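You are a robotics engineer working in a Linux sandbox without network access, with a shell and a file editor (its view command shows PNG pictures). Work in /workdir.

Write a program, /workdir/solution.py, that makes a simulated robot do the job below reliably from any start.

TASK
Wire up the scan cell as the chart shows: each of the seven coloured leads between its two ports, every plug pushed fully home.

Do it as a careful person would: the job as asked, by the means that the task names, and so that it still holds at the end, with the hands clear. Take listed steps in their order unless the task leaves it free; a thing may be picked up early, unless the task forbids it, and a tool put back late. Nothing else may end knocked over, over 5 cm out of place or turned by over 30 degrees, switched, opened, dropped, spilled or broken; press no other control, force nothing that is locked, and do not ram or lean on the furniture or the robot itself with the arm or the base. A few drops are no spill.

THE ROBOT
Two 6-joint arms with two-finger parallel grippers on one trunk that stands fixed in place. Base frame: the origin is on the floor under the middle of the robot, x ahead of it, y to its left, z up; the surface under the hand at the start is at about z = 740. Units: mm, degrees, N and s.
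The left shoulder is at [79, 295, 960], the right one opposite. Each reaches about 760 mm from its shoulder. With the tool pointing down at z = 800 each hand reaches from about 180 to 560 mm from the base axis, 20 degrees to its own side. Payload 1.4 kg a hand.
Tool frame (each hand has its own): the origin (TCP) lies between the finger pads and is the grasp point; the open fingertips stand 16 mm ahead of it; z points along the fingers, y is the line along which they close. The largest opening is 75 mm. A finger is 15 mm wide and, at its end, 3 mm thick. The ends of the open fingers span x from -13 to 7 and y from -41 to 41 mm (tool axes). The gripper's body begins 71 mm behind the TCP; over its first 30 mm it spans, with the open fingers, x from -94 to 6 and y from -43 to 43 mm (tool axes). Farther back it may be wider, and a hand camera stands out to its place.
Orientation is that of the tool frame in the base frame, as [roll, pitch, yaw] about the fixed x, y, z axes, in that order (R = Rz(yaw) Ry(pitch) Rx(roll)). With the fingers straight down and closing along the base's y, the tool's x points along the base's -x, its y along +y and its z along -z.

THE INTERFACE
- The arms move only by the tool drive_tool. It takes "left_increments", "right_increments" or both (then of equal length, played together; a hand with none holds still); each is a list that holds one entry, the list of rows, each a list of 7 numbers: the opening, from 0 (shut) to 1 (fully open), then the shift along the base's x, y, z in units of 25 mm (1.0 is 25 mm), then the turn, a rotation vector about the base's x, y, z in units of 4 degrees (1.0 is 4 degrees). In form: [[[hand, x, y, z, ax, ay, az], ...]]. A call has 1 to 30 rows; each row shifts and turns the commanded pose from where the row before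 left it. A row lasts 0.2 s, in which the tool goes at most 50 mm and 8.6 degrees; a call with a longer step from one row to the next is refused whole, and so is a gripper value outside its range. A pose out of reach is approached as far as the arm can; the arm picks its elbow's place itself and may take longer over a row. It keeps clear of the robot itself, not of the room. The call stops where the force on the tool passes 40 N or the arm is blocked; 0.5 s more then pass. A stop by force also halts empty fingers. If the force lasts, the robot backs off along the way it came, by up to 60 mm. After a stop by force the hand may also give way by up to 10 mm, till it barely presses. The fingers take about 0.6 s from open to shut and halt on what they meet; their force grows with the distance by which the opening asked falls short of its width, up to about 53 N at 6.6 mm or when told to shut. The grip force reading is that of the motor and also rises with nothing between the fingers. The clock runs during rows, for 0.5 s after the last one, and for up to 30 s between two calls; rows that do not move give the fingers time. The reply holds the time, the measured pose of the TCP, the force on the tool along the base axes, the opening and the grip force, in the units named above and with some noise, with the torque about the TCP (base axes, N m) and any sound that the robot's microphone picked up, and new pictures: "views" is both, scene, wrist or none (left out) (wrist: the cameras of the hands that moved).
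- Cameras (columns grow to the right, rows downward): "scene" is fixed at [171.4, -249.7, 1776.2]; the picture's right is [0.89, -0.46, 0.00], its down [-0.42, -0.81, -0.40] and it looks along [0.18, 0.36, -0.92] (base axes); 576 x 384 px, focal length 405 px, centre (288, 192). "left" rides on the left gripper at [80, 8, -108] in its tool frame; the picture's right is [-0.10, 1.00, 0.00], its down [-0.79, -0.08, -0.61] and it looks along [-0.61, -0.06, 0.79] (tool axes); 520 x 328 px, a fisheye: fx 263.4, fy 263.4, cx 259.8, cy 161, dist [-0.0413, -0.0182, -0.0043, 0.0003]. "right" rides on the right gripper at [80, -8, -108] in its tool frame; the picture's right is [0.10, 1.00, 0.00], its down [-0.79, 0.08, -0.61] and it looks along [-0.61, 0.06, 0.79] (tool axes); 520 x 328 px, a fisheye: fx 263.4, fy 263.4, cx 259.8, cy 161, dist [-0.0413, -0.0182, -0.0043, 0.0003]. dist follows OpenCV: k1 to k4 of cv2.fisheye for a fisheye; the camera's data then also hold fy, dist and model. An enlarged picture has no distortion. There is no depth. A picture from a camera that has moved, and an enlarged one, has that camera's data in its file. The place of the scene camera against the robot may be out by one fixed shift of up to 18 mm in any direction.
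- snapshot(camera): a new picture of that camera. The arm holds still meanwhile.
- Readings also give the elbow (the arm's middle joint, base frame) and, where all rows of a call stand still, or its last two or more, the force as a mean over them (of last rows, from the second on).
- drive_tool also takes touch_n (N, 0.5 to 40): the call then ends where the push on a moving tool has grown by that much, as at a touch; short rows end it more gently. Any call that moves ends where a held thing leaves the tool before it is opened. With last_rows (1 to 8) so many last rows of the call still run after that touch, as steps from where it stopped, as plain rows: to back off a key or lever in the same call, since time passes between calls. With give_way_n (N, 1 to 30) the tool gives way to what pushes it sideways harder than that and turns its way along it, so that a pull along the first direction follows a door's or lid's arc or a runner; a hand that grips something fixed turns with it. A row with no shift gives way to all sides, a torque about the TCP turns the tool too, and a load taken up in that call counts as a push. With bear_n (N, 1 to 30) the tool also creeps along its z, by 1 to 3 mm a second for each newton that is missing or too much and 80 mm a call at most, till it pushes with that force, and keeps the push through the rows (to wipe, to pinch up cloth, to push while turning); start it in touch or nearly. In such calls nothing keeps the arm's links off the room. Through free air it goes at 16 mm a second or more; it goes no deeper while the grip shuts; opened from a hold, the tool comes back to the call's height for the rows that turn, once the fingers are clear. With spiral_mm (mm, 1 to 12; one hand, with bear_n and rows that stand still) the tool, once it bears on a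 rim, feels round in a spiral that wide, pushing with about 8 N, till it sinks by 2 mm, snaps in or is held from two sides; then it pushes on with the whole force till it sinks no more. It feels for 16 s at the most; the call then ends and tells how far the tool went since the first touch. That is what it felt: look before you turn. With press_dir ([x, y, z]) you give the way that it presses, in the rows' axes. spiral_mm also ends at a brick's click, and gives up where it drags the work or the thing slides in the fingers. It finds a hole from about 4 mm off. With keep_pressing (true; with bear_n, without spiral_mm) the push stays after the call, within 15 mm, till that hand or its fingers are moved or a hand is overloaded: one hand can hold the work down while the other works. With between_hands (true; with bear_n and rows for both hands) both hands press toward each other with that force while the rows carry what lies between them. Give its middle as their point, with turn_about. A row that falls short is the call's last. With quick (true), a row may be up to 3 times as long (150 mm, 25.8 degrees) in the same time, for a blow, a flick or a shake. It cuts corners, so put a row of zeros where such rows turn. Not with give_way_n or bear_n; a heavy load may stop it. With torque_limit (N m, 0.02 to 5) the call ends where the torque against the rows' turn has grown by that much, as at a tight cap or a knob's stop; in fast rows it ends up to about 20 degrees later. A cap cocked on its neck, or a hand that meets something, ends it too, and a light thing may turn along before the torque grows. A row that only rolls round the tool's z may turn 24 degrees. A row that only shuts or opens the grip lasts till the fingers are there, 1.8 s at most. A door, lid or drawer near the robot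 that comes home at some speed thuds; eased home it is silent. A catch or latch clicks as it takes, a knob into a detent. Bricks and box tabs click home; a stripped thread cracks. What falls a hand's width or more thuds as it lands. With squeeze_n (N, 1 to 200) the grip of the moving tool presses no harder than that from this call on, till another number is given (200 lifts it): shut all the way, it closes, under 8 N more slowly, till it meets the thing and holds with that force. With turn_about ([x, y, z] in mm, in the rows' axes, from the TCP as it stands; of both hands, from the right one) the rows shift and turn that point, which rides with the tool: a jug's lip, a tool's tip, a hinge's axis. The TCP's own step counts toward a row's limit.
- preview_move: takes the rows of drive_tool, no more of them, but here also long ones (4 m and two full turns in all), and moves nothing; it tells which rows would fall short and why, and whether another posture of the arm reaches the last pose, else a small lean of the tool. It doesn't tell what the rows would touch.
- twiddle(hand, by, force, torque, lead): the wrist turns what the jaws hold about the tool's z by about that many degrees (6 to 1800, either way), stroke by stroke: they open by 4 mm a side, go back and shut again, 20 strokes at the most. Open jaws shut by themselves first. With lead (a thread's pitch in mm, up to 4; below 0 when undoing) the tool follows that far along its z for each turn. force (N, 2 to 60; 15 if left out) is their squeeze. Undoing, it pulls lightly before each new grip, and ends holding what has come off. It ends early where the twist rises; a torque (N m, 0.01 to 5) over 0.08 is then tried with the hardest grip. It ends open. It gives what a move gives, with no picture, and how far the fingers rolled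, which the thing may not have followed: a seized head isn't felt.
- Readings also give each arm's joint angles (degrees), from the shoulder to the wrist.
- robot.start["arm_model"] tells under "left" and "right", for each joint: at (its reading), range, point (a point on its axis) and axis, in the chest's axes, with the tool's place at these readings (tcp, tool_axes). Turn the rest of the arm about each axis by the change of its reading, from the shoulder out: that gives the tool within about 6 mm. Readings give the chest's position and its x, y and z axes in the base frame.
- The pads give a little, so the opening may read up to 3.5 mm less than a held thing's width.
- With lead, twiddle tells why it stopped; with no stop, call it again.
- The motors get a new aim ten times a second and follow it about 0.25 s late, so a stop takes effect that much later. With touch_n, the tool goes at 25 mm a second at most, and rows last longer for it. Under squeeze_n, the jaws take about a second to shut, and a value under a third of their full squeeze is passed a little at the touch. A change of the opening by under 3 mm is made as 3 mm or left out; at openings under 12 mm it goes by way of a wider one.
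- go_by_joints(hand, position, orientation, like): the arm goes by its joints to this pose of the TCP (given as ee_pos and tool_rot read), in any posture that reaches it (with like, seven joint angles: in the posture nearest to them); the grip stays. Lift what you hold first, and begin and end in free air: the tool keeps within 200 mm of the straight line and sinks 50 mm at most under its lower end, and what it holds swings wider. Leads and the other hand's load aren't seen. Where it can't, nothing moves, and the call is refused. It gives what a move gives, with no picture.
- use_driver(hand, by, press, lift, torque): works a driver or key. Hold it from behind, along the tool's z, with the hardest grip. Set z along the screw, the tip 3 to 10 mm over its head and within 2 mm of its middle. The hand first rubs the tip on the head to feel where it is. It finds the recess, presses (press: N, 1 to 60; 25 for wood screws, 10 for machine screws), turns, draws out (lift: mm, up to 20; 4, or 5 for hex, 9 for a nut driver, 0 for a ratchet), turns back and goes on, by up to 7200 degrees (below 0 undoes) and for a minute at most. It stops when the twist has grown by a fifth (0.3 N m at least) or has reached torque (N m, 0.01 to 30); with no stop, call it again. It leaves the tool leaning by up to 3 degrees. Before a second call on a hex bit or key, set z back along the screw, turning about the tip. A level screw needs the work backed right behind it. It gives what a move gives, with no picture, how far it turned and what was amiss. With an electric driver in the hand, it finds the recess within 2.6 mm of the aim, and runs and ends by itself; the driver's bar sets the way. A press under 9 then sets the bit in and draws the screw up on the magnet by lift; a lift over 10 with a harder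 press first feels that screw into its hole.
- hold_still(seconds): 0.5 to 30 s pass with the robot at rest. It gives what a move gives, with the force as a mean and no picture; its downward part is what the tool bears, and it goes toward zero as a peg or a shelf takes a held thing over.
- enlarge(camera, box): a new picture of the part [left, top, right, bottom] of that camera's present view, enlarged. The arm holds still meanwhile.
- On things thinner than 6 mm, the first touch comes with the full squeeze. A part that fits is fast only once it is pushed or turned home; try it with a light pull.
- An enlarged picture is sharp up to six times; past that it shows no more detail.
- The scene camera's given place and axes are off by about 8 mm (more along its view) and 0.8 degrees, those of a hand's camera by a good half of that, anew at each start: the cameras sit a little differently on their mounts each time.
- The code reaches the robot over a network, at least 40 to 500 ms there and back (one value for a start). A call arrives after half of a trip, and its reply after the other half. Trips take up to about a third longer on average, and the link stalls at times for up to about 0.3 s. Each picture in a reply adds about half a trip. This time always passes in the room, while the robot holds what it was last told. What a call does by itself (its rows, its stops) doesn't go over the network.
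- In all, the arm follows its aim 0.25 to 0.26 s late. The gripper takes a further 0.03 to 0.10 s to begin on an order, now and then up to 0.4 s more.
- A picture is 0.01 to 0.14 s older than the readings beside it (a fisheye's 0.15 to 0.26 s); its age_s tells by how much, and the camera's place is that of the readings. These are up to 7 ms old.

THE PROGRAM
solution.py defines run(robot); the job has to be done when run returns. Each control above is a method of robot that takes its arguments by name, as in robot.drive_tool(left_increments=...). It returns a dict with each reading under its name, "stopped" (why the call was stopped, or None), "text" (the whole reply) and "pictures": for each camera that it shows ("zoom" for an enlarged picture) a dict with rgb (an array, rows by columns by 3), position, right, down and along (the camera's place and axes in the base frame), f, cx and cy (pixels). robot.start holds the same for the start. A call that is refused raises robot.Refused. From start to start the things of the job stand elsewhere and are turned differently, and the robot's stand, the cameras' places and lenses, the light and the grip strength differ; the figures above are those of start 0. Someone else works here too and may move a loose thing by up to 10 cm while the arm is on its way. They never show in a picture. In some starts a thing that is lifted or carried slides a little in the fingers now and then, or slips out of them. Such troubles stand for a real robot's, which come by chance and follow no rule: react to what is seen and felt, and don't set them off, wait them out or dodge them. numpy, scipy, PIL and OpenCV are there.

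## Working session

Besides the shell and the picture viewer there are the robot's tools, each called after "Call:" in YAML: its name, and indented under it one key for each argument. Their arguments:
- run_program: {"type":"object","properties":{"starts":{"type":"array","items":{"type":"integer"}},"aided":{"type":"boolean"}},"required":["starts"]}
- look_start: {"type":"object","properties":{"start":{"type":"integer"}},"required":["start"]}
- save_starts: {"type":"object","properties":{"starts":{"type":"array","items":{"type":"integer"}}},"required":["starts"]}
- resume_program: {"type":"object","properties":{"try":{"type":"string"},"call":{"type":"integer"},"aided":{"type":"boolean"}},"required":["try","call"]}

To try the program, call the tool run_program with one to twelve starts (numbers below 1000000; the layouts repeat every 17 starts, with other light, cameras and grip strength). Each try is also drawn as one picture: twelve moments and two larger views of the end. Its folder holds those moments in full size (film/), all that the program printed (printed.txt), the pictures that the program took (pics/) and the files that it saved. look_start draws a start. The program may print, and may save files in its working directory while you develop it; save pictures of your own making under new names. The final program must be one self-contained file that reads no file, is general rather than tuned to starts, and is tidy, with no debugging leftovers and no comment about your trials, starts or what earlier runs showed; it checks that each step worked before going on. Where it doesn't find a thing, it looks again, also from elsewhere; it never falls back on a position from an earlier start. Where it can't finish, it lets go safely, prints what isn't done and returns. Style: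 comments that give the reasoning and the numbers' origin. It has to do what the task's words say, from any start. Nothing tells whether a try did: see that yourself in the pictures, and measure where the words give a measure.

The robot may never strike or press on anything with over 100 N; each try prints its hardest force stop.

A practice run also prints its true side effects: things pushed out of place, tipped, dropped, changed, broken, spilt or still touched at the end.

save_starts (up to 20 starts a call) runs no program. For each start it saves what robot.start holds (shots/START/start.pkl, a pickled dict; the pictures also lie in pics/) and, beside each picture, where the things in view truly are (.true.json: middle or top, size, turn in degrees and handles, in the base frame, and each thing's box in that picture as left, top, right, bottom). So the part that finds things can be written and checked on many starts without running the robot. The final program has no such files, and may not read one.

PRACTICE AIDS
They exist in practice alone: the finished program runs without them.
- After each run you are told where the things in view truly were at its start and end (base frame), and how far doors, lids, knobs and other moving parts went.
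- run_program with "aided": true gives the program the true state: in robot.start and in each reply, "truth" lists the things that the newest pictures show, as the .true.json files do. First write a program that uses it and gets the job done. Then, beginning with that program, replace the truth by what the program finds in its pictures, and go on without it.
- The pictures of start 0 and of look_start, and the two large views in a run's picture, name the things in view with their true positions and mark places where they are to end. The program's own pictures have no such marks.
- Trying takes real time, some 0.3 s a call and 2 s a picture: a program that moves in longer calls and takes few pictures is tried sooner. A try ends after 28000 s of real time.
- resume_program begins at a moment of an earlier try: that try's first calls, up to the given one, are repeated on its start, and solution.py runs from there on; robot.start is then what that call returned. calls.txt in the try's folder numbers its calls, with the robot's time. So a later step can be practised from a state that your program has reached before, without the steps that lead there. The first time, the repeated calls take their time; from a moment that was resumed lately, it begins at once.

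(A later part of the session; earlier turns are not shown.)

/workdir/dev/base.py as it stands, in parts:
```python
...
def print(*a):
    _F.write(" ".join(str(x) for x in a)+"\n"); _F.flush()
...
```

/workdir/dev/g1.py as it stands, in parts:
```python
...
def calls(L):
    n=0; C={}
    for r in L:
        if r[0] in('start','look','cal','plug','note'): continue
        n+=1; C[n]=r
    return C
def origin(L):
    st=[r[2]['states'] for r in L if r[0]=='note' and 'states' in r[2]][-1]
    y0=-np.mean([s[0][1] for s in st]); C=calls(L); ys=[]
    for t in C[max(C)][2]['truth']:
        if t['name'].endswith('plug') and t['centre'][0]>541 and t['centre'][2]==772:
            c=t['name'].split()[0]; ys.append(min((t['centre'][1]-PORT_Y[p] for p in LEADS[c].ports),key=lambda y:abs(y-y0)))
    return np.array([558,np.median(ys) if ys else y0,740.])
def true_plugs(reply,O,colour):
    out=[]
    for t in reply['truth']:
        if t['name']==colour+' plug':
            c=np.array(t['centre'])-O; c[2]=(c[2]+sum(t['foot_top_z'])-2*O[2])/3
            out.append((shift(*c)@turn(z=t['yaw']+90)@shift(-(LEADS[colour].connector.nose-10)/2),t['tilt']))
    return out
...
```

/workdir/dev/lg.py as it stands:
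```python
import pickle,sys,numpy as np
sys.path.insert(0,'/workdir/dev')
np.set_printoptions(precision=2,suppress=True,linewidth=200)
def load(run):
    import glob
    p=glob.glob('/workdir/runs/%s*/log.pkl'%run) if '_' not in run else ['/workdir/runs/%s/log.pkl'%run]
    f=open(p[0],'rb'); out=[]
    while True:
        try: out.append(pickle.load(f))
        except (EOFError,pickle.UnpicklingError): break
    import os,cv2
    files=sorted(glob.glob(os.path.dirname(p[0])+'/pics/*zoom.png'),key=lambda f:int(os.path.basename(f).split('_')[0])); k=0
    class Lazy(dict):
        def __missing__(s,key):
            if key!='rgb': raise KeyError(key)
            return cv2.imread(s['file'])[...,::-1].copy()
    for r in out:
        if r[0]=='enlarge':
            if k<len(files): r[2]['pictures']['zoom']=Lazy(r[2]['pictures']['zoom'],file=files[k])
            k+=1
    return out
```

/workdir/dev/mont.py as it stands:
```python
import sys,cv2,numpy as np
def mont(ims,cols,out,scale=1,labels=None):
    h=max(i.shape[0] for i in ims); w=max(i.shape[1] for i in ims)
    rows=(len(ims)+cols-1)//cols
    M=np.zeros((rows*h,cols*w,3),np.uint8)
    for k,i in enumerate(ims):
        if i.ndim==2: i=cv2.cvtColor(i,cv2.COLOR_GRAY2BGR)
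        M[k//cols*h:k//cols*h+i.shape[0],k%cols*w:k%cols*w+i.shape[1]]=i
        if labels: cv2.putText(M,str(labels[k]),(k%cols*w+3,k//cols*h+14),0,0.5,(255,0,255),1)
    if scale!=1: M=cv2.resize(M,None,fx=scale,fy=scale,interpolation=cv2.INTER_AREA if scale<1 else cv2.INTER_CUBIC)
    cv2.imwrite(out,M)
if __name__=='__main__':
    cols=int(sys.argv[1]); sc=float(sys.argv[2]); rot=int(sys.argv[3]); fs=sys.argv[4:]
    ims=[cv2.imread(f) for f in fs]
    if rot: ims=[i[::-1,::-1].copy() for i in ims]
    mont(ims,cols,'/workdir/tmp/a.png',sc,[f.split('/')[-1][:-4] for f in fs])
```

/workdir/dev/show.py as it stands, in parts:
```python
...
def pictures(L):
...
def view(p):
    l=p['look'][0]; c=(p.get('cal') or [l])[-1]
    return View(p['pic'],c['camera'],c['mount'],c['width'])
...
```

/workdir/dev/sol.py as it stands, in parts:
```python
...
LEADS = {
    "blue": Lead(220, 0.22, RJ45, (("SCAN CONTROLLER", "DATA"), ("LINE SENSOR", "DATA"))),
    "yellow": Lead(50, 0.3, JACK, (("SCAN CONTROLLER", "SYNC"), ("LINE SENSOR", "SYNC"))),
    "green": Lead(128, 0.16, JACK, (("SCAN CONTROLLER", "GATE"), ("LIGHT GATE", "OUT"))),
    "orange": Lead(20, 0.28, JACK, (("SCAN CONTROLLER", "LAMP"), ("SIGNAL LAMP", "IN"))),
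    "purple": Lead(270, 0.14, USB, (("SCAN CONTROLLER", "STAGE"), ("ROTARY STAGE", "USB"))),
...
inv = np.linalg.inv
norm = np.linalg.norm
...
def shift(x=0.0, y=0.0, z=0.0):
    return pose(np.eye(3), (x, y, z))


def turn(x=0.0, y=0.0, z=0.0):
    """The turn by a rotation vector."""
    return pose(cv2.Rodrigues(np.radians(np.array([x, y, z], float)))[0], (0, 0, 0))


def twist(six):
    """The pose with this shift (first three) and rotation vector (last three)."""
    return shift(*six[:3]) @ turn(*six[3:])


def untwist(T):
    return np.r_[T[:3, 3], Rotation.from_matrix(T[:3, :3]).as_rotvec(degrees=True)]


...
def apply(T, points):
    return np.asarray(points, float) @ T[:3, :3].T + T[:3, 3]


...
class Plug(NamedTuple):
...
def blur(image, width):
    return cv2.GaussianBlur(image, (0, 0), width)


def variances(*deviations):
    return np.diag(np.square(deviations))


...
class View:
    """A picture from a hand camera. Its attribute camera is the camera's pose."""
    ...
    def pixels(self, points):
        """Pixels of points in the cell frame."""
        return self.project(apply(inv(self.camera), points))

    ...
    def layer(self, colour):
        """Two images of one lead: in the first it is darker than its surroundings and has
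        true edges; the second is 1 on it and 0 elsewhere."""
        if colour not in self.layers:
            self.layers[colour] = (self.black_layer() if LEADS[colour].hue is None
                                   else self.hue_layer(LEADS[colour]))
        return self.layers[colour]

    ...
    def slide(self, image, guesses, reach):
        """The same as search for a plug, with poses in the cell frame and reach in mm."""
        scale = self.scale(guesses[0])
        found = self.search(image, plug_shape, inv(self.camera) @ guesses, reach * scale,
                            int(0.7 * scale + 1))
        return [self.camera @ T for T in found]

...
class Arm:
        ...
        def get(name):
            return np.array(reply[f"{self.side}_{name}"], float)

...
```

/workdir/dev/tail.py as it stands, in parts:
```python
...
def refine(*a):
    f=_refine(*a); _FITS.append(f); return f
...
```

```bash
cd /workdir; for s in 3 6 12; do bash dev/b2.sh 015_start$s; done
```

```text
0@16 s0+14 | blu -88,187,33 LSD | D l | OK
1@38 s1+13 | blu -109,177,-32 SCD | D l | OK
2@59 s2+12 | yel -82,-144,-36 SCS | D l | !out of reach | pick False 15.00 | ASIDE [-60 60 0]
3@79 s2+12 | yel -174,-66,-30 SCS | D l | !blocked | MISSED | MISSED | MISSED | !force on 40 N | MISSED | ASIDE [-60 60 0] | !force on 40 N
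4@135 s2+12 | pur -132,-378,-19 RSU | D r | MISSED | OK
5@163 s3+11 | pur -132,-419,-50 SCS | D r | MISSED | OK
6@192 s4+10 | bla -125,-279,-74 PSB | D r | hold 32 32 26.17 0.00 | TOW r 8.85 [-141 -234 0] [-60 15 0]
7@206 s4+10 | bla -176,-262,-74 PSB | D r | hold 32 24 25.37 0.00 | TOW r 19.37 [-213 -151 56] [60 120 0]
8@218 s4+10 | bla -176,-262,-75 PSB | D r | hold 32 0 24.77 1.80 | pick True 11.90 | !blocked | !blocked | OK
9@241 s5+9 | bla -241,-396,-163 RSP | RELAY right 10 180 [-190 -380 -80]
10@259 s5+9 | bla -190,-411,-128 RSP | RELAY right -10 0 [-190 -410 0]
11@277 s5+9 | bla -182,-418,-50 RSP | D r | pick False 18.90 | ASIDE [45 -45 0]
12@291 s5+9 | bla -146,-454,-48 RSP | D r | !blocked | MISSED | !blocked | !blocked | MISSED | !blocked | !blocked | MISSED | !blocked | !force on 40 N | MISSED | ASIDE [-45 60 0]
13@345 s5+9 | bla -198,-346,-46 RSP | D r | pick False 19.20 | ASIDE [45 45 0]
14@360 s5+9 | bla -168,-320,-50 RSP | D r | pick False 19.60 | ASIDE [-15 -90 0]
15@374 s5+9 | yel -187,78,58 SCS | D l | ASIDE [45 90 0]
16@395 s5+9 | red -79,-31,-72 SCP | RELAY left 30 0 [-130 0 0] | hold 32 32 41.62 6.82 | TOW l 13.91 [-97 27 0] [-45 30 0]
17@410 s5+9 | red -66,-20,-79 SCP | RELAY left 30 0 [-70 -20 0]
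18@428 s5+9 | red -67,-25,-33 SCP | RELAY left 30 0 [-70 -20 0]
19@447 s5+9 | bla -165,-377,-30 RSP | D r | pick False 19.60 | ASIDE [75 15 0]
20@462 s5+9 | gre -111,251,1 LGO | D l | OK
21@486 s6+8 | gre -111,293,10 SCG | D l | hold 28 32 14.45 7.12 | !blocked | MISSED | !blocked | MISSED | !blocked | MISSED | ASIDE [-45 -60 0] | !force on 50 N
22@539 s6+8 | gre -175,-47,-51 SCG | D l | pick False 19.60 | ASIDE [30 30 0]
23@554 s6+8 | gre -140,-16,-51 SCG | D l | !blocked | MISSED | !blocked | MISSED | ASIDE [-45 -75 0] | !force on 49 N
24@596 s6+8 | gre -175,-48,-50 SCG | D l | !blocked | MISSED | !blocked | MISSED | !blocked | MISSED | !blocked | MISSED | ASIDE [-30 -60 0]
25@653 s6+8 | gre -136,-30,-47 SCG | D l | ASIDE [-45 -45 0]
26@674 s6+8 | gre -160,-29,-48 SCG | D l | !blocked | MISSED | !blocked | MISSED | ASIDE [-45 -45 0] | !force on 47 N | cpu 133.80

0@16 s0+14 | blu -62,168,-12 LSD | D l | OK
1@38 s1+13 | blu -97,148,-25 SCD | D l | OK
2@60 s2+12 | yel -129,-124,-4 SCS | D l | !blocked | OK
3@82 s3+11 | yel -122,-163,-41 LSS | D l | OK
4@105 s4+10 | pur -123,-396,34 RSU | D r | OK
5@128 s5+9 | pur -108,-420,-39 SCS | RELAY right 30 0 [-190 -160 0]
6@146 s5+9 | pur -104,-132,-4 SCS | D l | !out of reach | pick True 12.10 | held 0.40 [-5 5 0 0 -0 -0] | ASIDE [-30 -45 0]
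7@167 s5+9 | pur -145,-105,6 SCS | D l | pick True 12.10 | MISSED | MISSED | MISSED | MISSED | ASIDE [-75 15 0]
8@216 s5+9 | pur -188,-51,30 SCS | D l | pick True 12.10 | held 0.44 [-0 -0 0 -0 -0 -0] | MISSED | MISSED | ASIDE [-45 0 0]
9@254 s5+9 | pur -154,-56,12 SCS | D l | pick True 12.10 | MISSED | MISSED | MISSED | MISSED | ASIDE [-60 -30 0]
10@302 s5+9 | bla -155,-246,26 RSP | D r | OK
11@324 s6+8 | bla -174,-210,27 PSB | D r | hold 32 32 3.67 0.00 | ASIDE [-60 0 0]
12@344 s6+8 | bla -142,-466,-45 PSB | D r | pick True 15.20 | !blocked | OK
13@367 s7+7 | pur -165,-152,49 SCS | D l | !out of reach | pick True 12.10 | held 0.50 [0 0 0 -0 0 0] | MISSED | held 0.49 [0 -0 0 -0 -0 -0] | MISSED | held 0.49 [0 -0 -0 -0 -0 -0] | MISSED | held 0.49 [0 -0 0 0 -0 -0] | MISSED | ASIDE [-60 -15 0]
14@417 s7+7 | red -86,-85,-64 SCP | D l | hold 26 16 18.86 0.00 | TOW l 2.19 [-115 -37 0] [-75 75 0]
15@430 s7+7 | red -79,-52,-66 SCP | D l | OK
16@452 s8+6 | red -164,-47,-45 PSA | D r | pick True 15.20 | held 0.48 [8 0 2 0 15 1] | ASIDE [-75 15 0] | !thud left the
17@473 s8+6 | red -106,-332,-12 PSA | D r | OK
18@499 s9+5 | pur -180,-80,39 SCS | D l | pick True 12.10 | MISSED | ASIDE [-60 0 0]
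19@536 s9+5 | ora -32,32,16 SLI | RELAY left 30 0 [-130 -30 0] | hold 22 -24 33.26 23.05 | TOW l 0.84 [-72 20 0] [-45 -45 0]
20@552 s9+5 | ora -63,-16,10 SLI | D r | held 0.50 [0 -0 0 -0 0 0] | MISSED | MISSED | !blocked | MISSED | MISSED | ASIDE [-45 -15 0]
21@600 s9+5 | gre -97,239,25 SCG | D l | OK
22@623 s10+4 | gre -117,285,44 LGO | D l | hold 32 32 36.39 32.72 | TOW l 2.07 [-156 243 0] [-45 -60 0]
23@637 s10+4 | gre -156,231,59 LGO | D l | OK
24@661 s11+3 | ora -131,-4,35 SCL | D l | OK
25@685 s12+2 | ora -154,-204,-48 SLI | D r | MISSED | MISSED | !pop | !blocked | MISSED | !blocked | MISSED | ASIDE [45 -45 0]
26@737 s11+3 | ora -73,-240,-36 SLI | D r | !blocked | OK | cpu 134.84

0@16 s0+14 | blu -128,178,-17 LSD | D l | !blocked | !blocked | MISSED | !blocked | !blocked | MISSED | !blocked | OK
1@56 s1+13 | blu -145,147,-43 SCD | D l | OK
2@78 s2+12 | yel -124,-156,-28 SCS | D l | !out of reach | ASIDE [-60 60 0]
3@99 s2+12 | yel -168,124,31 LSS | D l | pick False 15.00 | ASIDE [15 60 0]
4@119 s2+12 | yel -173,-160,-47 SCS | D l | !blocked | MISSED | !blocked | MISSED | !blocked | MISSED | OK
5@167 s3+11 | yel -181,162,42 LSS | D l | ASIDE [0 -60 0]
6@188 s3+11 | yel -111,229,5 LSS | D l | !blocked | MISSED | !blocked | MISSED | ASIDE [30 -60 0] | !force on 48 N
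7@230 s3+11 | yel -92,228,2 LSS | D l | ASIDE [0 -60 0]
8@254 s3+11 | yel -117,233,7 LSS | D l | !blocked | MISSED | !blocked | MISSED | !blocked | MISSED | MISSED | ASIDE [0 -60 0]
9@309 s3+11 | yel -114,226,1 LSS | D l | !blocked | MISSED | ASIDE [0 -60 0] | !force on 54 N
10@339 s3+11 | pur -120,-387,-7 RSU | D r | OK
11@361 s4+10 | pur -135,-420,-50 SCS | D r | OK
12@382 s5+9 | bla -45,-176,-20 RSP | D r | OK
13@403 s6+8 | bla -137,-169,-1 PSB | D r | hold 32 24 5.37 0.00 | OK
14@426 s7+7 | ora -128,50,14 SCL | D r | hold 28 -8 5.15 0.22 | pick False 15.00 | ASIDE [-15 -90 0]
15@447 s7+7 | ora -173,-56,-8 SLI | D r | ASIDE [-45 -15 0]
16@468 s7+7 | ora -162,-207,-40 SCL | D r | pick False 14.80 | ASIDE [75 15 0]
17@487 s7+7 | red -210,19,-94 SCP | RELAY left 30 0 [-170 10 0] | hold 32 32 26.17 0.00 | TOW r 4.19 [-213 97 2] [60 0 0]
18@503 s7+7 | red -162,27,-98 SCP | RELAY left 30 0 [-130 0 0] | hold 32 32 26.17 0.00 | TOW l 3.66 [-161 105 8] [75 105 0]
19@516 s7+7 | red -96,104,-80 SCP | RELAY left 30 0 [-90 30 0] | hold 28 8 22.53 0.00 | TOW l 16.05 [-115 182 8] [30 30 0]
20@530 s7+7 | ora -111,-165,-46 SCL | D r | ASIDE [-60 0 0]
21@551 s7+7 | red -93,115,-87 SCP | RELAY left 30 0 [-90 30 0] | hold 32 24 25.37 0.00 | TOW l 6.83 [-108 194 10] [-30 90 0]
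22@564 s7+7 | gre -32,293,-4 LGO | D l | hold 28 -16 47.93 23.22 | TOW l 3.71 [-103 297 0] [-60 -30 0]
23@578 s7+7 | gre -90,270,3 LGO | D l | OK
24@602 s8+6 | gre -53,318,-14 SCG | D l | hold 28 0 30.14 14.15 | TOW l 2.80 [-117 333 0] [-75 30 0]
25@616 s8+6 | gre -91,410,36 SCG | D l | MISSED | !blocked | MISSED | MISSED | ASIDE [-45 30 0]
26@663 s8+6 | gre -153,60,-54 SCG | D l | OK | cpu 138.38
```

```bash
cd /workdir; awk '$1>=66 && $1<=120' runs/015_start0/out.txt | grep -v -e ' leg ' -e captive -e SURVEY | cut -c1-170
```

```text
66    gentle 15.50
69    pick True 14.80
71    heldfits 0.48 0.71 [ 7.3  0.6  0.6 -0.5 15.5 -2.3]
71    held 0.71 [ 7.3  0.6  0.6 -0.5 15.5 -2.3]
73      row left True 0.69 464 tip moved [-0.5 -1.1 -0.5] [ 0.1  0.1 -0.3]
73    dry [-4.1 -3.6  1.5] [-0.0 -0.0 -0.1]
74    entry [ 0.6 -1.5  1.0] [-2.6  0.4  1.5]
75    depth 8.02 [-2.3  7.6] [-11.6   1.1   3.3]
76    pushed [ 9.1 -0.3 -4.6] [-2.7  0.9  1.8]
77    ! stopped in row 9 (left hand): the arm was blocked; the commanded pose is now the measured one
77    pushed [11.2  0.4 -2.6] [-0.2 -0.9 -2.0]
78    MISSED
80    heldfits 0.67 0.61 [-0.2 -1.2 -0.1  0.3 -0.8  2.4]
80    held 0.67 [ 0.0  0.1  0.0 -0.0 -0.1 -0.4]
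82      row left True 0.68 464 tip moved [-0.0 -0.9 -0.1] [ 0.1 -0.0 -0.2]
82    dry [-5.3 -1.7  2.9] [-0.8 -0.2  0.2]
83    entry [ 0.9 -0.0  0.2] [-2.9  0.3  1.6]
84    depth 7.81 [-1.1  7.0] [-10.2   3.1   1.8]
85    pushed [ 9.3  0.3 -4.7] [-2.4  0.8  1.5]
86    ! stopped in row 8 (left hand): the arm was blocked; the commanded pose is now the measured one
86    pushed [11.4  0.8 -2.3] [-0.8 -0.5 -1.3]
87    MISSED
89    heldfits 0.68 0.81 [ 7.3 -0.2 -0.9 -0.1 -0.7  0.1]
89    held 0.81 [ 7.3 -0.2 -0.9 -0.1 -0.7  0.1]
89    ASIDE [-75.0  30.0   0.0]
95      row left True 0.56 3606 tip moved [ 0.7 -0.2 -0.1] [ 0.0 -0.1  0.0]
96      row left True 0.84 853 tip moved [-0.5 -0.1  0.2] [0.0 0.0 0.0]
97      row right True 0.63 3732 tip moved [0.0 0.1 0.0] [0.0 0.0 0.0]
98      row right True 0.82 1203 tip moved [-0.1  0.1 -0.1] [ 0.0 -0.0  0.0]
98 CHOSE yellow [-193.8   92.2    0.0    0.0    0.0   25.9] ('SCAN CONTROLLER', 'SYNC')
98 DIRECT left 30 0 True
100      row left True 0.93 532 tip moved [ 0.8  0.4 -0.6] [-0.2  0.0  0.2]
100    inspect 0.84 [ 0.0  0.4  5.6 -8.4  1.0 -0.3]
100    hold 32 0 0.47 0.00
103    gentle 15.50
108    pick True 14.80
110    heldfits 0.48 0.53 [ 1.1  0.6  0.7 -0.2  0.5 -0.2]
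110    held 0.48 [ 0.6  0.3  0.7 -0.3 -0.3  0.9]
112      row left True 0.80 689 tip moved [-0.3 -0.8  0.0] [ 0.0  0.0 -0.2]
112    dry [-6.9 -0.5  1.0] [ 0.3  0.1 -0.1]
113    entry [ 0.0 -0.2 -0.1] [-3.6  0.4  0.4]
114    depth 7.51 [1.1 1.3] [-11.3   2.2   0.3]
115    ! heard: snap
115    pushed [13.8 -0.4  0.6] [-3.2  1.4 -2.4]
115    SEATED [-0.2 -0.5  0.8  0.2  0.3  0.1]
118      row left True 0.54 3494 tip moved [ 0.2 -0.1 -0.0] [0.0 0.0 0.0]
119      row left True 0.82 813 tip moved [-0.2 -0.0  0.1] [ 0.0 -0.0  0.0]
120      row right True 0.62 3618 tip moved [0.0 0.0 0.0] [0.0 0.0 0.0]
```

```bash
cd /workdir/dev; cat > g2.py <<'P'
# every check_held: expected, plain fit, slid fit against truth
from g1 import *
def checks(run):
    L=load(run); C=calls(L); O=origin(L); out=[]; P=pictures(L)
    for n,p in P.items():
        g=p.get('plug',[])
        if len(g)==2:
            tp=true_plugs(C[n][2],O,g[0]['colour']); E=g[0]['guesses'][0]
            t=min(tp,key=lambda q:norm((q[0]-E)[:3,3])) if tp else None
            if t and norm((t[0]-E)[:3,3])>30: t=None
            out.append((n,p,g,t))
    return out
if __name__=='__main__':
  for run in sys.argv[1:]:
    print(run)
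    for n,p,g,t in checks(run):
        E=g[0]['guesses'][0]
        def f(T): return '%3.0f%3.0f%3.0f p%3.0f'%(*(T-(t[0] if t else E))[:3,3],-np.degrees(np.arcsin(T[2,0])))
        print(n,g[0]['colour'][:3],'true',t and t[1],'exp',f(E),'| %.2f'%g[0]['match'],f(g[0]['T']),'| %.2f'%g[1]['match'],f(g[1]['T']))
P
python3 g2.py 015_start0 015_start1
```

```text
015_start0
27 blu true 70 exp   1 -1 -0 p 20 | 0.60   1 -0 -1 p 20 | 0.62   1 -0 -1 p 20
48 blu true 70 exp   2  1 -0 p 19 | 0.64   2  2 -1 p 20 | 0.65   2  2 -1 p 20
71 yel true 72 exp   0  1 -0 p 19 | 0.48   1  1 -0 p 20 | 0.71   7  1 -2 p 35
80 yel true 88 exp   7 -1  0 p 18 | 0.67   7 -1  0 p 18 | 0.61   7 -2  0 p 17
89 yel true 88 exp   7 -1  0 p 18 | 0.68   7 -1  0 p 18 | 0.81  14 -1 -3 p 18
110 yel true 71 exp  -1  0 -0 p 20 | 0.48  -0  1  0 p 19 | 0.53   0  1  0 p 20
131 yel true 71 exp   0 -2  0 p 20 | 0.59   1 -1  0 p 19 | 0.61   2 -1 -0 p 20
153 pur true 71 exp   2  1 -0 p 19 | 0.80   1  1 -1 p 20 | 0.81   1  1 -2 p 19
174 pur true 72 exp  -5  3  3 p 19 | 0.20  -5  3  3 p 19 | 0.41   3  3  2 p 35
183 pur true 88 exp   3  3  4 p 19 | 0.51   3  2  4 p 18 | 0.64  -2  3  3 p  3
192 pur true 73 exp  -2  2  2 p 18 | 0.56  -2  2  2 p 19 | 0.56  -1  2  2 p 19
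214 bla true None exp   0  0  0 p 19 | 0.68   0  0  0 p 19 | 0.70   1  0 -0 p 19
258 bla true None exp   0  0  0 p 20 | 0.33  -0  0 -0 p 20 | 0.66   3 -0 -0 p 20
283 red true None exp   0  0  0 p 21 | 0.32   1 -0  0 p 21 | 0.70   7 -0 -2 p 35
294 red true None exp   0  0  0 p 18 | 0.66  -0  0 -0 p 18 | 0.70  -3  6 -8 p 35
303 red true None exp   0  0  0 p 18 | 0.67  -0 -0 -0 p 18 | 0.43  -6 -2  3 p 18
312 red true None exp   0  0  0 p 18 | 0.66   0 -0  0 p 18 | 0.62   7 -1 -1 p 26
343 red true None exp   0  0  0 p 21 | 0.62  -0  0 -0 p 21 | 0.64   0  0 -1 p 21
366 red true None exp   0  0  0 p 21 | 0.51   1  0  0 p 20 | 0.72   3 -0 -1 p 21
387 pur true 71 exp  -3  3  2 p 20 | 0.53  -3  2  2 p 19 | 0.72   1  3 -1 p 19
426 ora true 65 exp  -1  1  1 p 19 | 0.39  -2  2  1 p 19 | 0.63   0  1  1 p 26
450 ora true 71 exp  -2 -2  1 p 20 | 0.49  -2 -1  1 p 20 | 0.75   5 -1 -1 p 35
459 ora true 88 exp   6 -1  1 p 18 | 0.69   6 -1  1 p 18 | 0.89  -5 -2 -4 p 35
466 ora true 104 exp  -3 -2 -5 p 19 | 0.75  -3 -2 -5 p 18 | 0.87  -4 -2 -5 p 18
487 ora true 70 exp  -0 -0  1 p 20 | 0.57  -0  0  1 p 21 | 0.66   6  0 -1 p 35
496 ora true 87 exp   6 -1  1 p 19 | 0.64   6 -1  1 p 18 | 0.92   0 -2 -7 p 35
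505 ora true 103 exp   3 -1 -7 p 19 | 0.94   3 -1 -7 p 19 | 0.94   3 -1 -7 p 19
514 ora true 103 exp   3 -1 -7 p 19 | 0.92   3 -1 -8 p 19 | 0.90   3 -2 -8 p 19
544 ora true 70 exp  -1 -1  1 p 20 | 0.52  -0 -0  1 p 20 | 0.75   6 -0 -1 p 35
566 ora true 70 exp  -1 -2  2 p 20 | 0.57  -1 -2  1 p 21 | 0.69   6 -2 -1 p 35
587 ora true 70 exp  -1 -0  2 p 20 | 0.55  -0  1  2 p 20 | 0.75   6  1 -0 p 35
596 ora true 87 exp   5 -1  2 p 18 | 0.66   5 -1  2 p 18 | 0.93  -0 -3 -7 p 35
605 ora true 103 exp   3 -2 -7 p 19 | 0.90   3 -2 -7 p 19 | 0.90   3 -2 -7 p 19
614 ora true 104 exp   3 -1 -8 p 18 | 0.91   3 -1 -7 p 18 | 0.89  10 -1 -9 p 18
640 ora true 72 exp   1 -0  0 p 19 | 0.54   1  0  1 p 19 | 0.71   8  1 -1 p 35
693 blu true 68 exp   1 -1 -1 p 20 | 0.53   1 -0 -1 p 20 | 0.66   2  0  1 p 20
702 blu true 68 exp   1  2  2 p 20 | 0.67   1  2  1 p 20 | 0.67   2  2  1 p 20
709 blu true 69 exp   2  2  1 p 19 | 0.66   2  2  1 p 19 | 0.70   1  2  1 p 26
732 gre true 72 exp   0  1 -0 p 19 | 0.52   1  1 -0 p 19 | 0.61   8  1 -2 p 34
741 gre true 89 exp   9 -1  0 p 19 | 0.60   9 -1  0 p 18 | 0.51  11 -4-11 p 35
760 gre true 68 exp   0 -0  0 p 19 | 0.48  -0  0 -0 p 20 | 0.60   1  0 -2 p 20
015_start1
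27 blu true 70 exp   0  1  1 p 20 | 0.85  -0  1  1 p 20 | 0.87  -0  1  0 p 20
49 blu true 71 exp   2  1  1 p 19 | 0.76   2  2  1 p 19 | 0.77   2  2  0 p 19
71 yel true 71 exp  -1 -1  1 p 19 | 0.46  -1 -0  1 p 19 | 0.76   6  0 -0 p 34
80 yel true 87 exp   6  0  2 p 18 | 0.75   7  0  2 p 18 | 0.87   8 -2-11 p 32
102 yel true 70 exp   3  0  1 p 20 | 0.65   3  1 -0 p 21 | 0.67   3  1 -1 p 21
126 yel true 70 exp   0 -0 -0 p 20 | 0.75   1 -0 -0 p 20 | 0.79   0  0 -1 p 12
172 pur true 70 exp  -0  1 -1 p 20 | 0.74  -0  1 -1 p 20 | 0.79   2  1 -4 p 19
194 pur true 71 exp  -0 -0 -0 p 19 | 0.68  -0 -0 -0 p 19 | 0.69  -0 -0 -0 p 19
238 bla true None exp   0  0  0 p 20 | 0.64   1 -0  0 p 19 | 0.71   7 -0 -1 p 34
260 bla true None exp   0  0  0 p 20 | 0.75   0 -0  0 p 20 | 0.75   0 -0  0 p 20
281 red true None exp   0  0  0 p 19 | 0.65   1 -0  1 p 19 | 0.66   1 -0  0 p 19
305 red true None exp   0  0  0 p 21 | 0.34   0 -0  0 p 21 | 0.66   2 -0  0 p 21
312 red true None exp   0  0  0 p 19 | 0.68   0  0 -0 p 19 | 0.69   0  0 -0 p 19
347 ora true 71 exp  -1  1  0 p 19 | 0.63  -0  0  0 p 19 | 0.70   6 -0 -1 p 34
371 ora true 70 exp   2  1  1 p 20 | 0.69   2  1  1 p 20 | 0.71   3  1  0 p 20
416 gre true 67 exp  -2  1  2 p 20 | 0.82  -2  1  2 p 20 | 0.87   0  1  2 p 27
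425 gre true 69 exp  -2  1  1 p 19 | 0.82  -2  1  1 p 19 | 0.62   1  0  2 p 34
434 gre true 69 exp  -2  0  1 p 19 | 0.82  -2  0  1 p 19 | 0.87  -0  0  1 p 27
443 gre true 68 exp  -2 -0  2 p 19 | 0.84  -2 -0  1 p 19 | 0.87  -1 -0  2 p 27
468 gre true 67 exp  -2  4 -0 p 19 | 0.61  -1  4  0 p 19 | 0.60  -1  4  0 p 19
477 gre true 67 exp  -1  2  0 p 19 | 0.62  -1  2  0 p 19 | 0.62  -1  2  0 p 19
484 gre true 68 exp  -1  2  1 p 18 | 0.62  -1  2  1 p 18 | 0.62  -1  2  1 p 18
493 gre true 65 exp  -1  2  1 p 19 | 0.56  -2  2  0 p 19 | 0.60  -1  2  1 p 26
518 gre true 72 exp  -2  1  0 p 20 | 0.21  -2  1 -0 p 20 | 0.74   0  1  0 p 19
540 gre true 73 exp   1 -0  3 p 19 | 0.90  -0  0  2 p 19 | 0.86   3  0 -1 p 18
```

```bash
cd /workdir/dev; python3 show.py 015_start0 4 0.75 o71 o80 o89 o110 o73 o82 o112 o27-28
```

```text
(no output)
```

View /workdir/tmp/a.png

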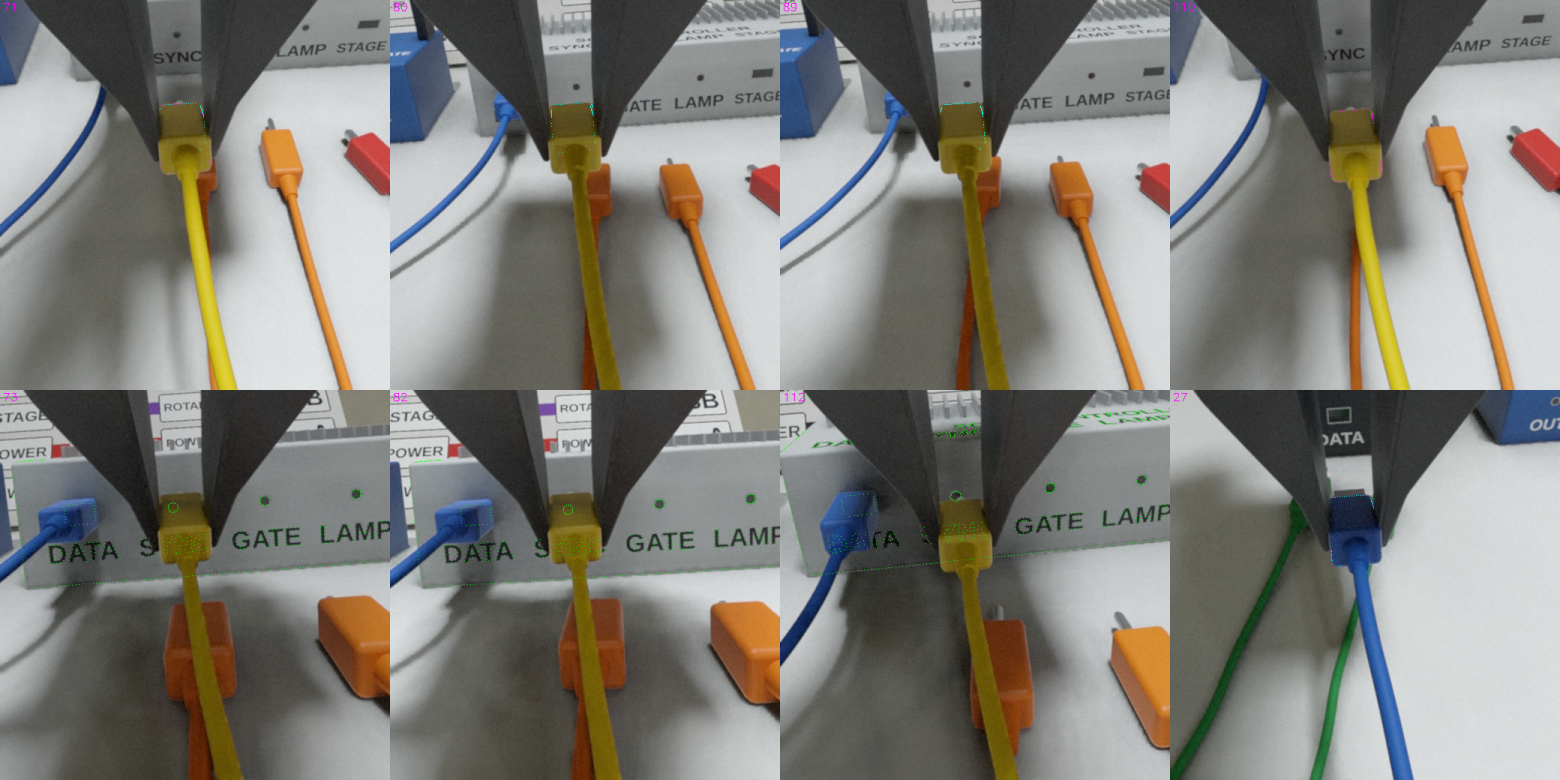

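```bash
cd /workdir/dev; cat > g3.py <<'P'
# crops of first-check pictures
from g2 import *
ims=[];names=[]
for run in sys.argv[1:]:
    seen=set()
    for n,p,g,t in checks(run):
        c=g[0]['colour']
        if c in seen: continue
        seen.add(c); v=view(p); u,w=v.pixels(g[0]['guesses'][0][:3,3]).astype(int)
        im=np.uint8(255*(p['pic']['rgb'][...,::-1]/255)**0.55)[w-100:w+100,u-70:u+70][::-1,::-1].copy()
        ims.append(im); names.append(n)
    while len(ims)%7: ims.append(0*ims[0]); names.append('')
mont(ims,14,'/workdir/tmp/a.png',1.0,names)
P
python3 g3.py 015_start{0,1,2,3,6,12}
```

```text
(no output)
```

View /workdir/tmp/a.png

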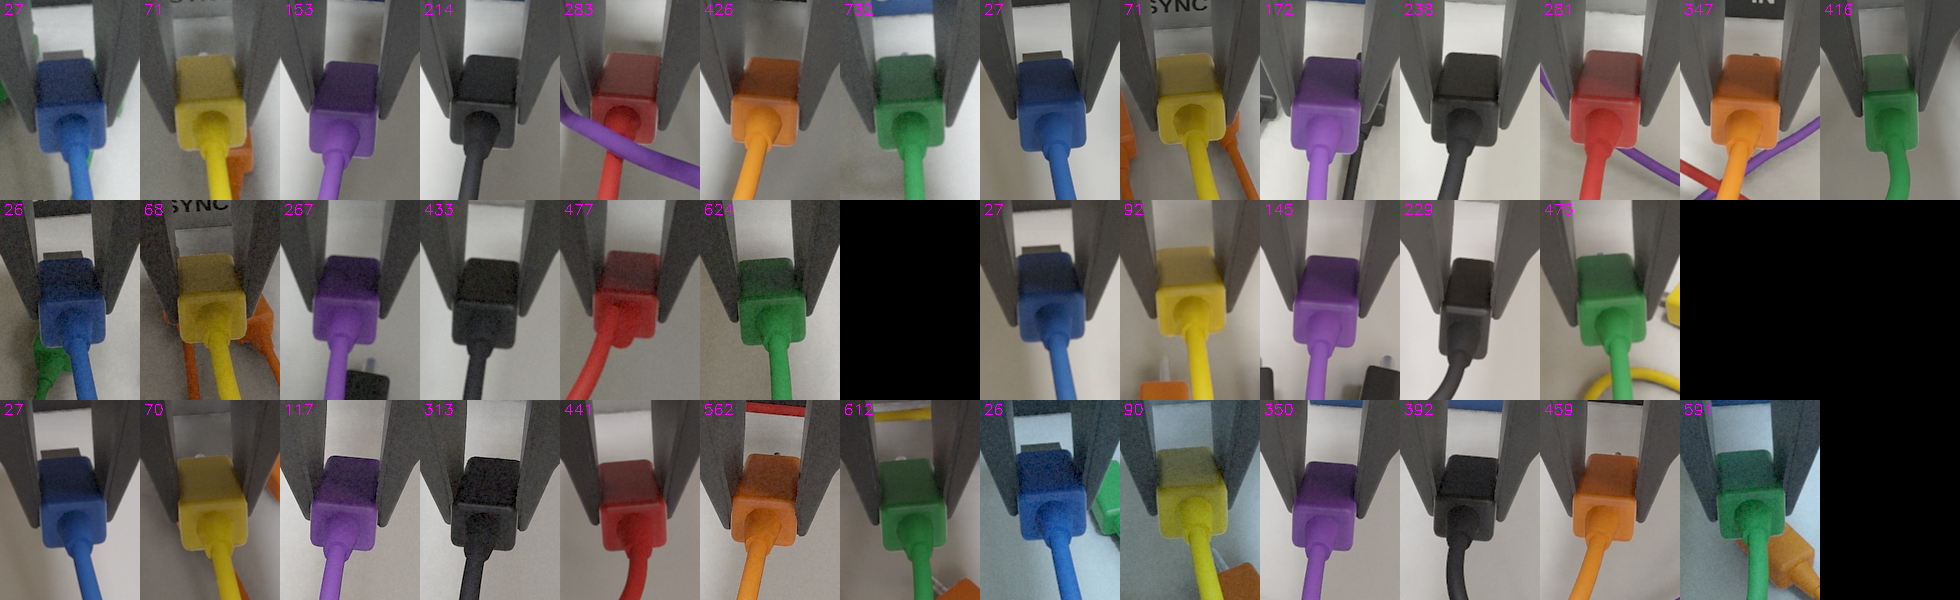

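```bash
cd /workdir/dev; cat > g4.py <<'P'
# dataset of held checks: picture, camera, reference pose
from g2 import *
out=[]
for run in sys.argv[1:]:
    L=load(run); C=calls(L); O=origin(L); P=pictures(L)
    first={}; h0=None
    for r in L:
        if r[0]=='note' and 'held' in r[2]:
            h=r[2]['held']
            if h is None: h0=None
            elif h0 is None: h0=h
            first[r[1]]=h0
    last=None; k=0
    for n,p,g,t in checks(run):
        c=g[0]['colour']; l=p['look'][0]; tool=l['camera']@inv(l['mount']); h0=first[n-1]
        k=k+1 if h0 is last else 0; last=h0
        ref=None
        if t and n+2 in P and 'cal' in P[n+2]:
            T=P[n+2]['cal'][0]['tool']; tp=true_plugs(C[n+2][2],O,c)
            q=min(tp,key=lambda q:norm((q[0]-T@h0)[:3,3]))
            ref=inv(T)@q[0]@shift((LEADS[c].connector.nose-10)/2)@turn(y=90-q[1])@shift(-(LEADS[c].connector.nose-10)/2)
        if k==0 or (ref is not None and k<3):
            out.append(dict(run=run,n=n,k=k,colour=c,pic=dict(p['pic'],rgb=p['pic']['rgb']),look=l,tool=tool,h0=h0,ref=ref))
pickle.dump(out,open('/workdir/tmp/held.pkl','wb')); print(len(out))
E=[]
for d in out:
    if d['ref'] is not None and d['look']['width']>13.5:
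        nose=np.array([15+LEADS[d['colour']].connector.nose,0,0]); T=inv(d['ref'])@d['h0']
        e=np.r_[apply(T,nose)-nose,untwist(T)[4]]; E.append(e)
        if abs(e[0])>3 or abs(e[2])>2.5: print(d['run'],d['n'],d['k'],d['colour'],e)
E=np.array(E); print(len(E),np.median(E,0),np.percentile(abs(E-np.median(E,0)),68,axis=0))
P
python3 g4.py 015_start{0,1,2,3,6,12}
```

```text
163
015_start0 174 0 purple [-3.17  0.3  -0.87  0.66]
015_start0 183 1 purple [-3.29 -0.1  -0.81  1.03]
015_start0 192 2 purple [-3.75 -0.28 -0.74  0.89]
015_start0 426 0 orange [-1.06  0.18  2.83 -6.  ]
015_start2 670 0 blue [-2.49  1.22  2.55  1.26]
015_start3 110 2 yellow [-1.24  0.24 -6.32  5.53]
015_start3 567 0 green [-0.85  0.32 -2.54 -1.74]
015_start12 129 0 yellow [-1.12  0.94 -3.69  0.47]
015_start12 138 1 yellow [-0.64  0.69 -3.85 -0.44]
015_start12 147 2 yellow [-1.05  0.71 -4.12  0.54]
015_start12 644 2 green [ 0.67  0.21 -2.55  1.  ]
015_start12 675 0 green [ -1.53   0.42   4.66 -12.18]
107 [-0.09  0.18 -0.62  0.03] [1.02 0.38 0.99 0.86]
```

```bash
cd /workdir/dev; cat > g5.py <<'P'
from show import *
import time
cv2.setNumThreads(1)
D=pickle.load(open('/workdir/tmp/held.pkl','rb'))
def image(view,c,kind):
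    if c=='black': return view.layer(c)[0]
    e,m=view.layer(c)
    if kind=='chroma': return e
    amount=-e*np.sqrt(cv2.blur(view.grey,(21,21))+4)
    if kind=='sqrt': return -np.sqrt(np.maximum(amount*8,0)+4)/6
    if kind=='alpha': return -blur(amount,0.5)/(cv2.dilate(blur(amount,1.5),np.ones((9,9)))+0.6)
    if kind=='sat': return -amount*8/(3*view.grey+15)/LEADS[c].saturation*0.6
def est(view,im,c,expected,roll):
    plugs=[]
    guesses=[expected@shift(s)@turn(y=p)@roll for s in (0,-7,7) for p in (0,-8,8,-16,16)]
    for guess in view.slide(im,guesses,10)[:3]:
        T0=inv(view.camera)@guess
        fit=refine([(view,im,lambda x:T0@inv(roll)@twist(x)@roll,(6,4,3,2,1.5,1.5))],plug_shape,variances(8,2,4,1.5,6,1.5),np.zeros(6))
        plugs.append(Plug(c,guess@inv(roll)@twist(fit.offset),fit.match))
    return max(plugs,key=lambda p:p.score)
for kind in sys.argv[1:]:
    E=[];t0=time.time(); cols=[]
    for d in D:
        l=d['look']; c=d['colour']; view=View(d['pic'],l['camera'],l['mount'],l['width']); view.free[3:-3,3:-3]=1
        narrow=l['width']<13.5
        ref=d['tool']@(d['h0'] if d['ref'] is None or narrow else d['ref'])
        p=est(view,image(view,c,kind),c,d['tool']@d['h0'],turn(x=90*narrow))
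        nose=np.array([15+LEADS[c].connector.nose,0,0]); T=inv(ref)@p.pose
        e=np.r_[apply(T,nose)-nose,untwist(T)[4:],p.score]; E.append(e); cols.append(c)
        if kind==sys.argv[-1] and (abs(e[0])>6 or abs(e[2])>3): print(d['run'],d['n'],d['k'],c,e,narrow)
    E=np.array(E); print(kind,np.median(E,0),np.percentile(abs(E-np.median(E,0)),68,axis=0),np.percentile(abs(E-np.median(E,0)),95,axis=0),(time.time()-t0)/len(D))
    for c in LEADS: print('   ',c[:3],np.median(E[np.array(cols)==c],0))
P
python3 g5.py chroma sat sqrt alpha
```

```text
chroma [ 0.61  0.17 -0.64  0.23 -0.01  0.72] [1.93 0.55 1.37 2.01 0.61 0.08] [ 5.24  1.15 11.8  18.91  1.35  0.15] 0.049761511796822575
    blu [ 0.11  0.05 -1.31  0.97 -0.11  0.68]
    yel [-0.38  0.31 -0.38  0.4  -0.07  0.73]
    gre [ 1.33  0.25 -0.78  0.53  0.17  0.7 ]
    ora [ 1.26  0.46  0.41 -1.78 -0.07  0.72]
    pur [ 0.51 -0.28 -0.78  0.16 -0.15  0.67]
    red [ 1.59  0.2   0.1  -0.03  0.12  0.78]
    bla [ 2.65  0.46 -0.65 -0.07  0.17  0.8 ]
sat [ 2.91  0.12 -1.62  0.35  0.06  0.82] [1.34 0.8  1.05 1.36 0.84 0.08] [3.98 1.35 3.68 6.74 1.76 0.15] 0.05044303934998307
    blu [ 3.13 -0.06 -1.75  0.14 -0.03  0.83]
    yel [ 2.02  0.16 -1.33  0.49  0.39  0.82]
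    gre [ 3.33  0.06 -2.21  1.81 -0.03  0.87]
    ora [ 3.13  0.83 -1.42  0.    0.51  0.75]
    pur [ 2.95 -0.55 -1.83  0.01 -0.13  0.84]
    red [ 4.2   0.1  -1.09  0.72  0.1   0.8 ]
    bla [ 2.65  0.46 -0.65 -0.07  0.17  0.8 ]
sqrt [-1.3   0.22  0.2   0.17  0.09  0.7 ] [2.28 0.5  1.26 1.81 0.59 0.07] [ 6.01  1.13 12.36 18.93  1.22  0.16] 0.05105849570291905
    blu [-1.59  0.09 -0.48  1.18  0.03  0.66]
    yel [-2.07  0.48  0.41  0.31  0.22  0.7 ]
    gre [-0.99  0.4   0.12  0.62  0.29  0.69]
    ora [-0.75  0.38  0.92 -1.48  0.02  0.7 ]
    pur [-1.68 -0.09  0.2   0.36 -0.01  0.67]
    red [ 0.23 -0.15  1.22  0.1  -0.15  0.74]
    bla [ 2.65  0.46 -0.65 -0.07  0.17  0.8 ]
015_start0 258 0 black [ 6.64  0.46 -0.4  -1.89  0.17  0.61] False
015_start0 283 0 red [ 7.38  0.79 -0.67 -4.61 -0.71  0.67] False
015_start0 343 0 red [ 6.08  1.23 -4.95  6.62  1.86  0.76] False
015_start0 544 0 orange [ 0.09 -0.12  3.28 -9.37 -0.39  0.66] False
015_start0 566 0 orange [ 3.62 -0.   -6.69 15.78  0.67  0.69] False
015_start0 605 2 orange [ 2.44  0.84 -6.   14.53 -0.06  0.69] False
015_start0 640 0 orange [-1.58 -0.14  4.12 -8.49 -0.37  0.65] False
015_start1 126 0 yellow [ -3.93  -0.69 -12.12  18.89  -1.32   0.67] False
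015_start1 518 0 green [-0.13  0.35  3.76 -5.01  0.31  0.76] True
015_start2 127 0 yellow [  0.63  -1.08 -13.41  16.83  -0.96   0.62] False
015_start2 649 0 green [ 7.42 -0.62 -6.25 10.22 -1.2   0.7 ] False
015_start3 301 0 black [ 2.2   0.02 -3.98  8.24 -0.24  0.92] False
015_start6 158 0 purple [-0.5  -0.45  4.14 -1.11 -0.84  0.71] True
015_start6 313 0 black [ 8.22  1.1  -4.88  4.42  1.08  0.71] False
015_start6 335 0 black [15.91  1.48 -0.19 -2.54  1.14  0.75] False
015_start6 355 0 black [ 5.86  1.11 -7.2  15.35  1.04  0.8 ] False
015_start6 463 0 red [ 6.58  0.89  0.38 -0.93 -0.07  0.8 ] False
015_start6 562 0 orange [ 0.71  1.12 -7.    7.83  1.12  0.69] False
015_start12 26 0 blue [-1.06 -0.4  -9.99 14.86 -0.33  0.8 ] False
015_start12 35 1 blue [ -1.46  -0.09 -15.48  21.59  -0.19   0.85] False
015_start12 44 2 blue [ -2.15   0.76 -14.99  21.26   0.06   0.88] False
alpha [ 0.7   0.14 -0.46 -0.04  0.05  0.73] [1.63 0.52 0.9  1.27 0.58 0.07] [ 5.04  1.07  5.77 10.17  1.3   0.14] 0.05210596359580572
    blu [ 0.44 -0.02 -0.78  0.04 -0.15  0.73]
    yel [ 0.3   0.34 -0.47  0.19  0.11  0.72]
    gre [ 0.91  0.31 -0.67  0.38  0.19  0.74]
    ora [ 1.35  0.57 -0.23 -1.43  0.19  0.7 ]
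    pur [ 0.3  -0.13 -0.46 -0.57 -0.04  0.72]
    red [ 1.26 -0.05  0.38 -0.39 -0.33  0.78]
    bla [ 2.65  0.46 -0.65 -0.07  0.17  0.8 ]
```

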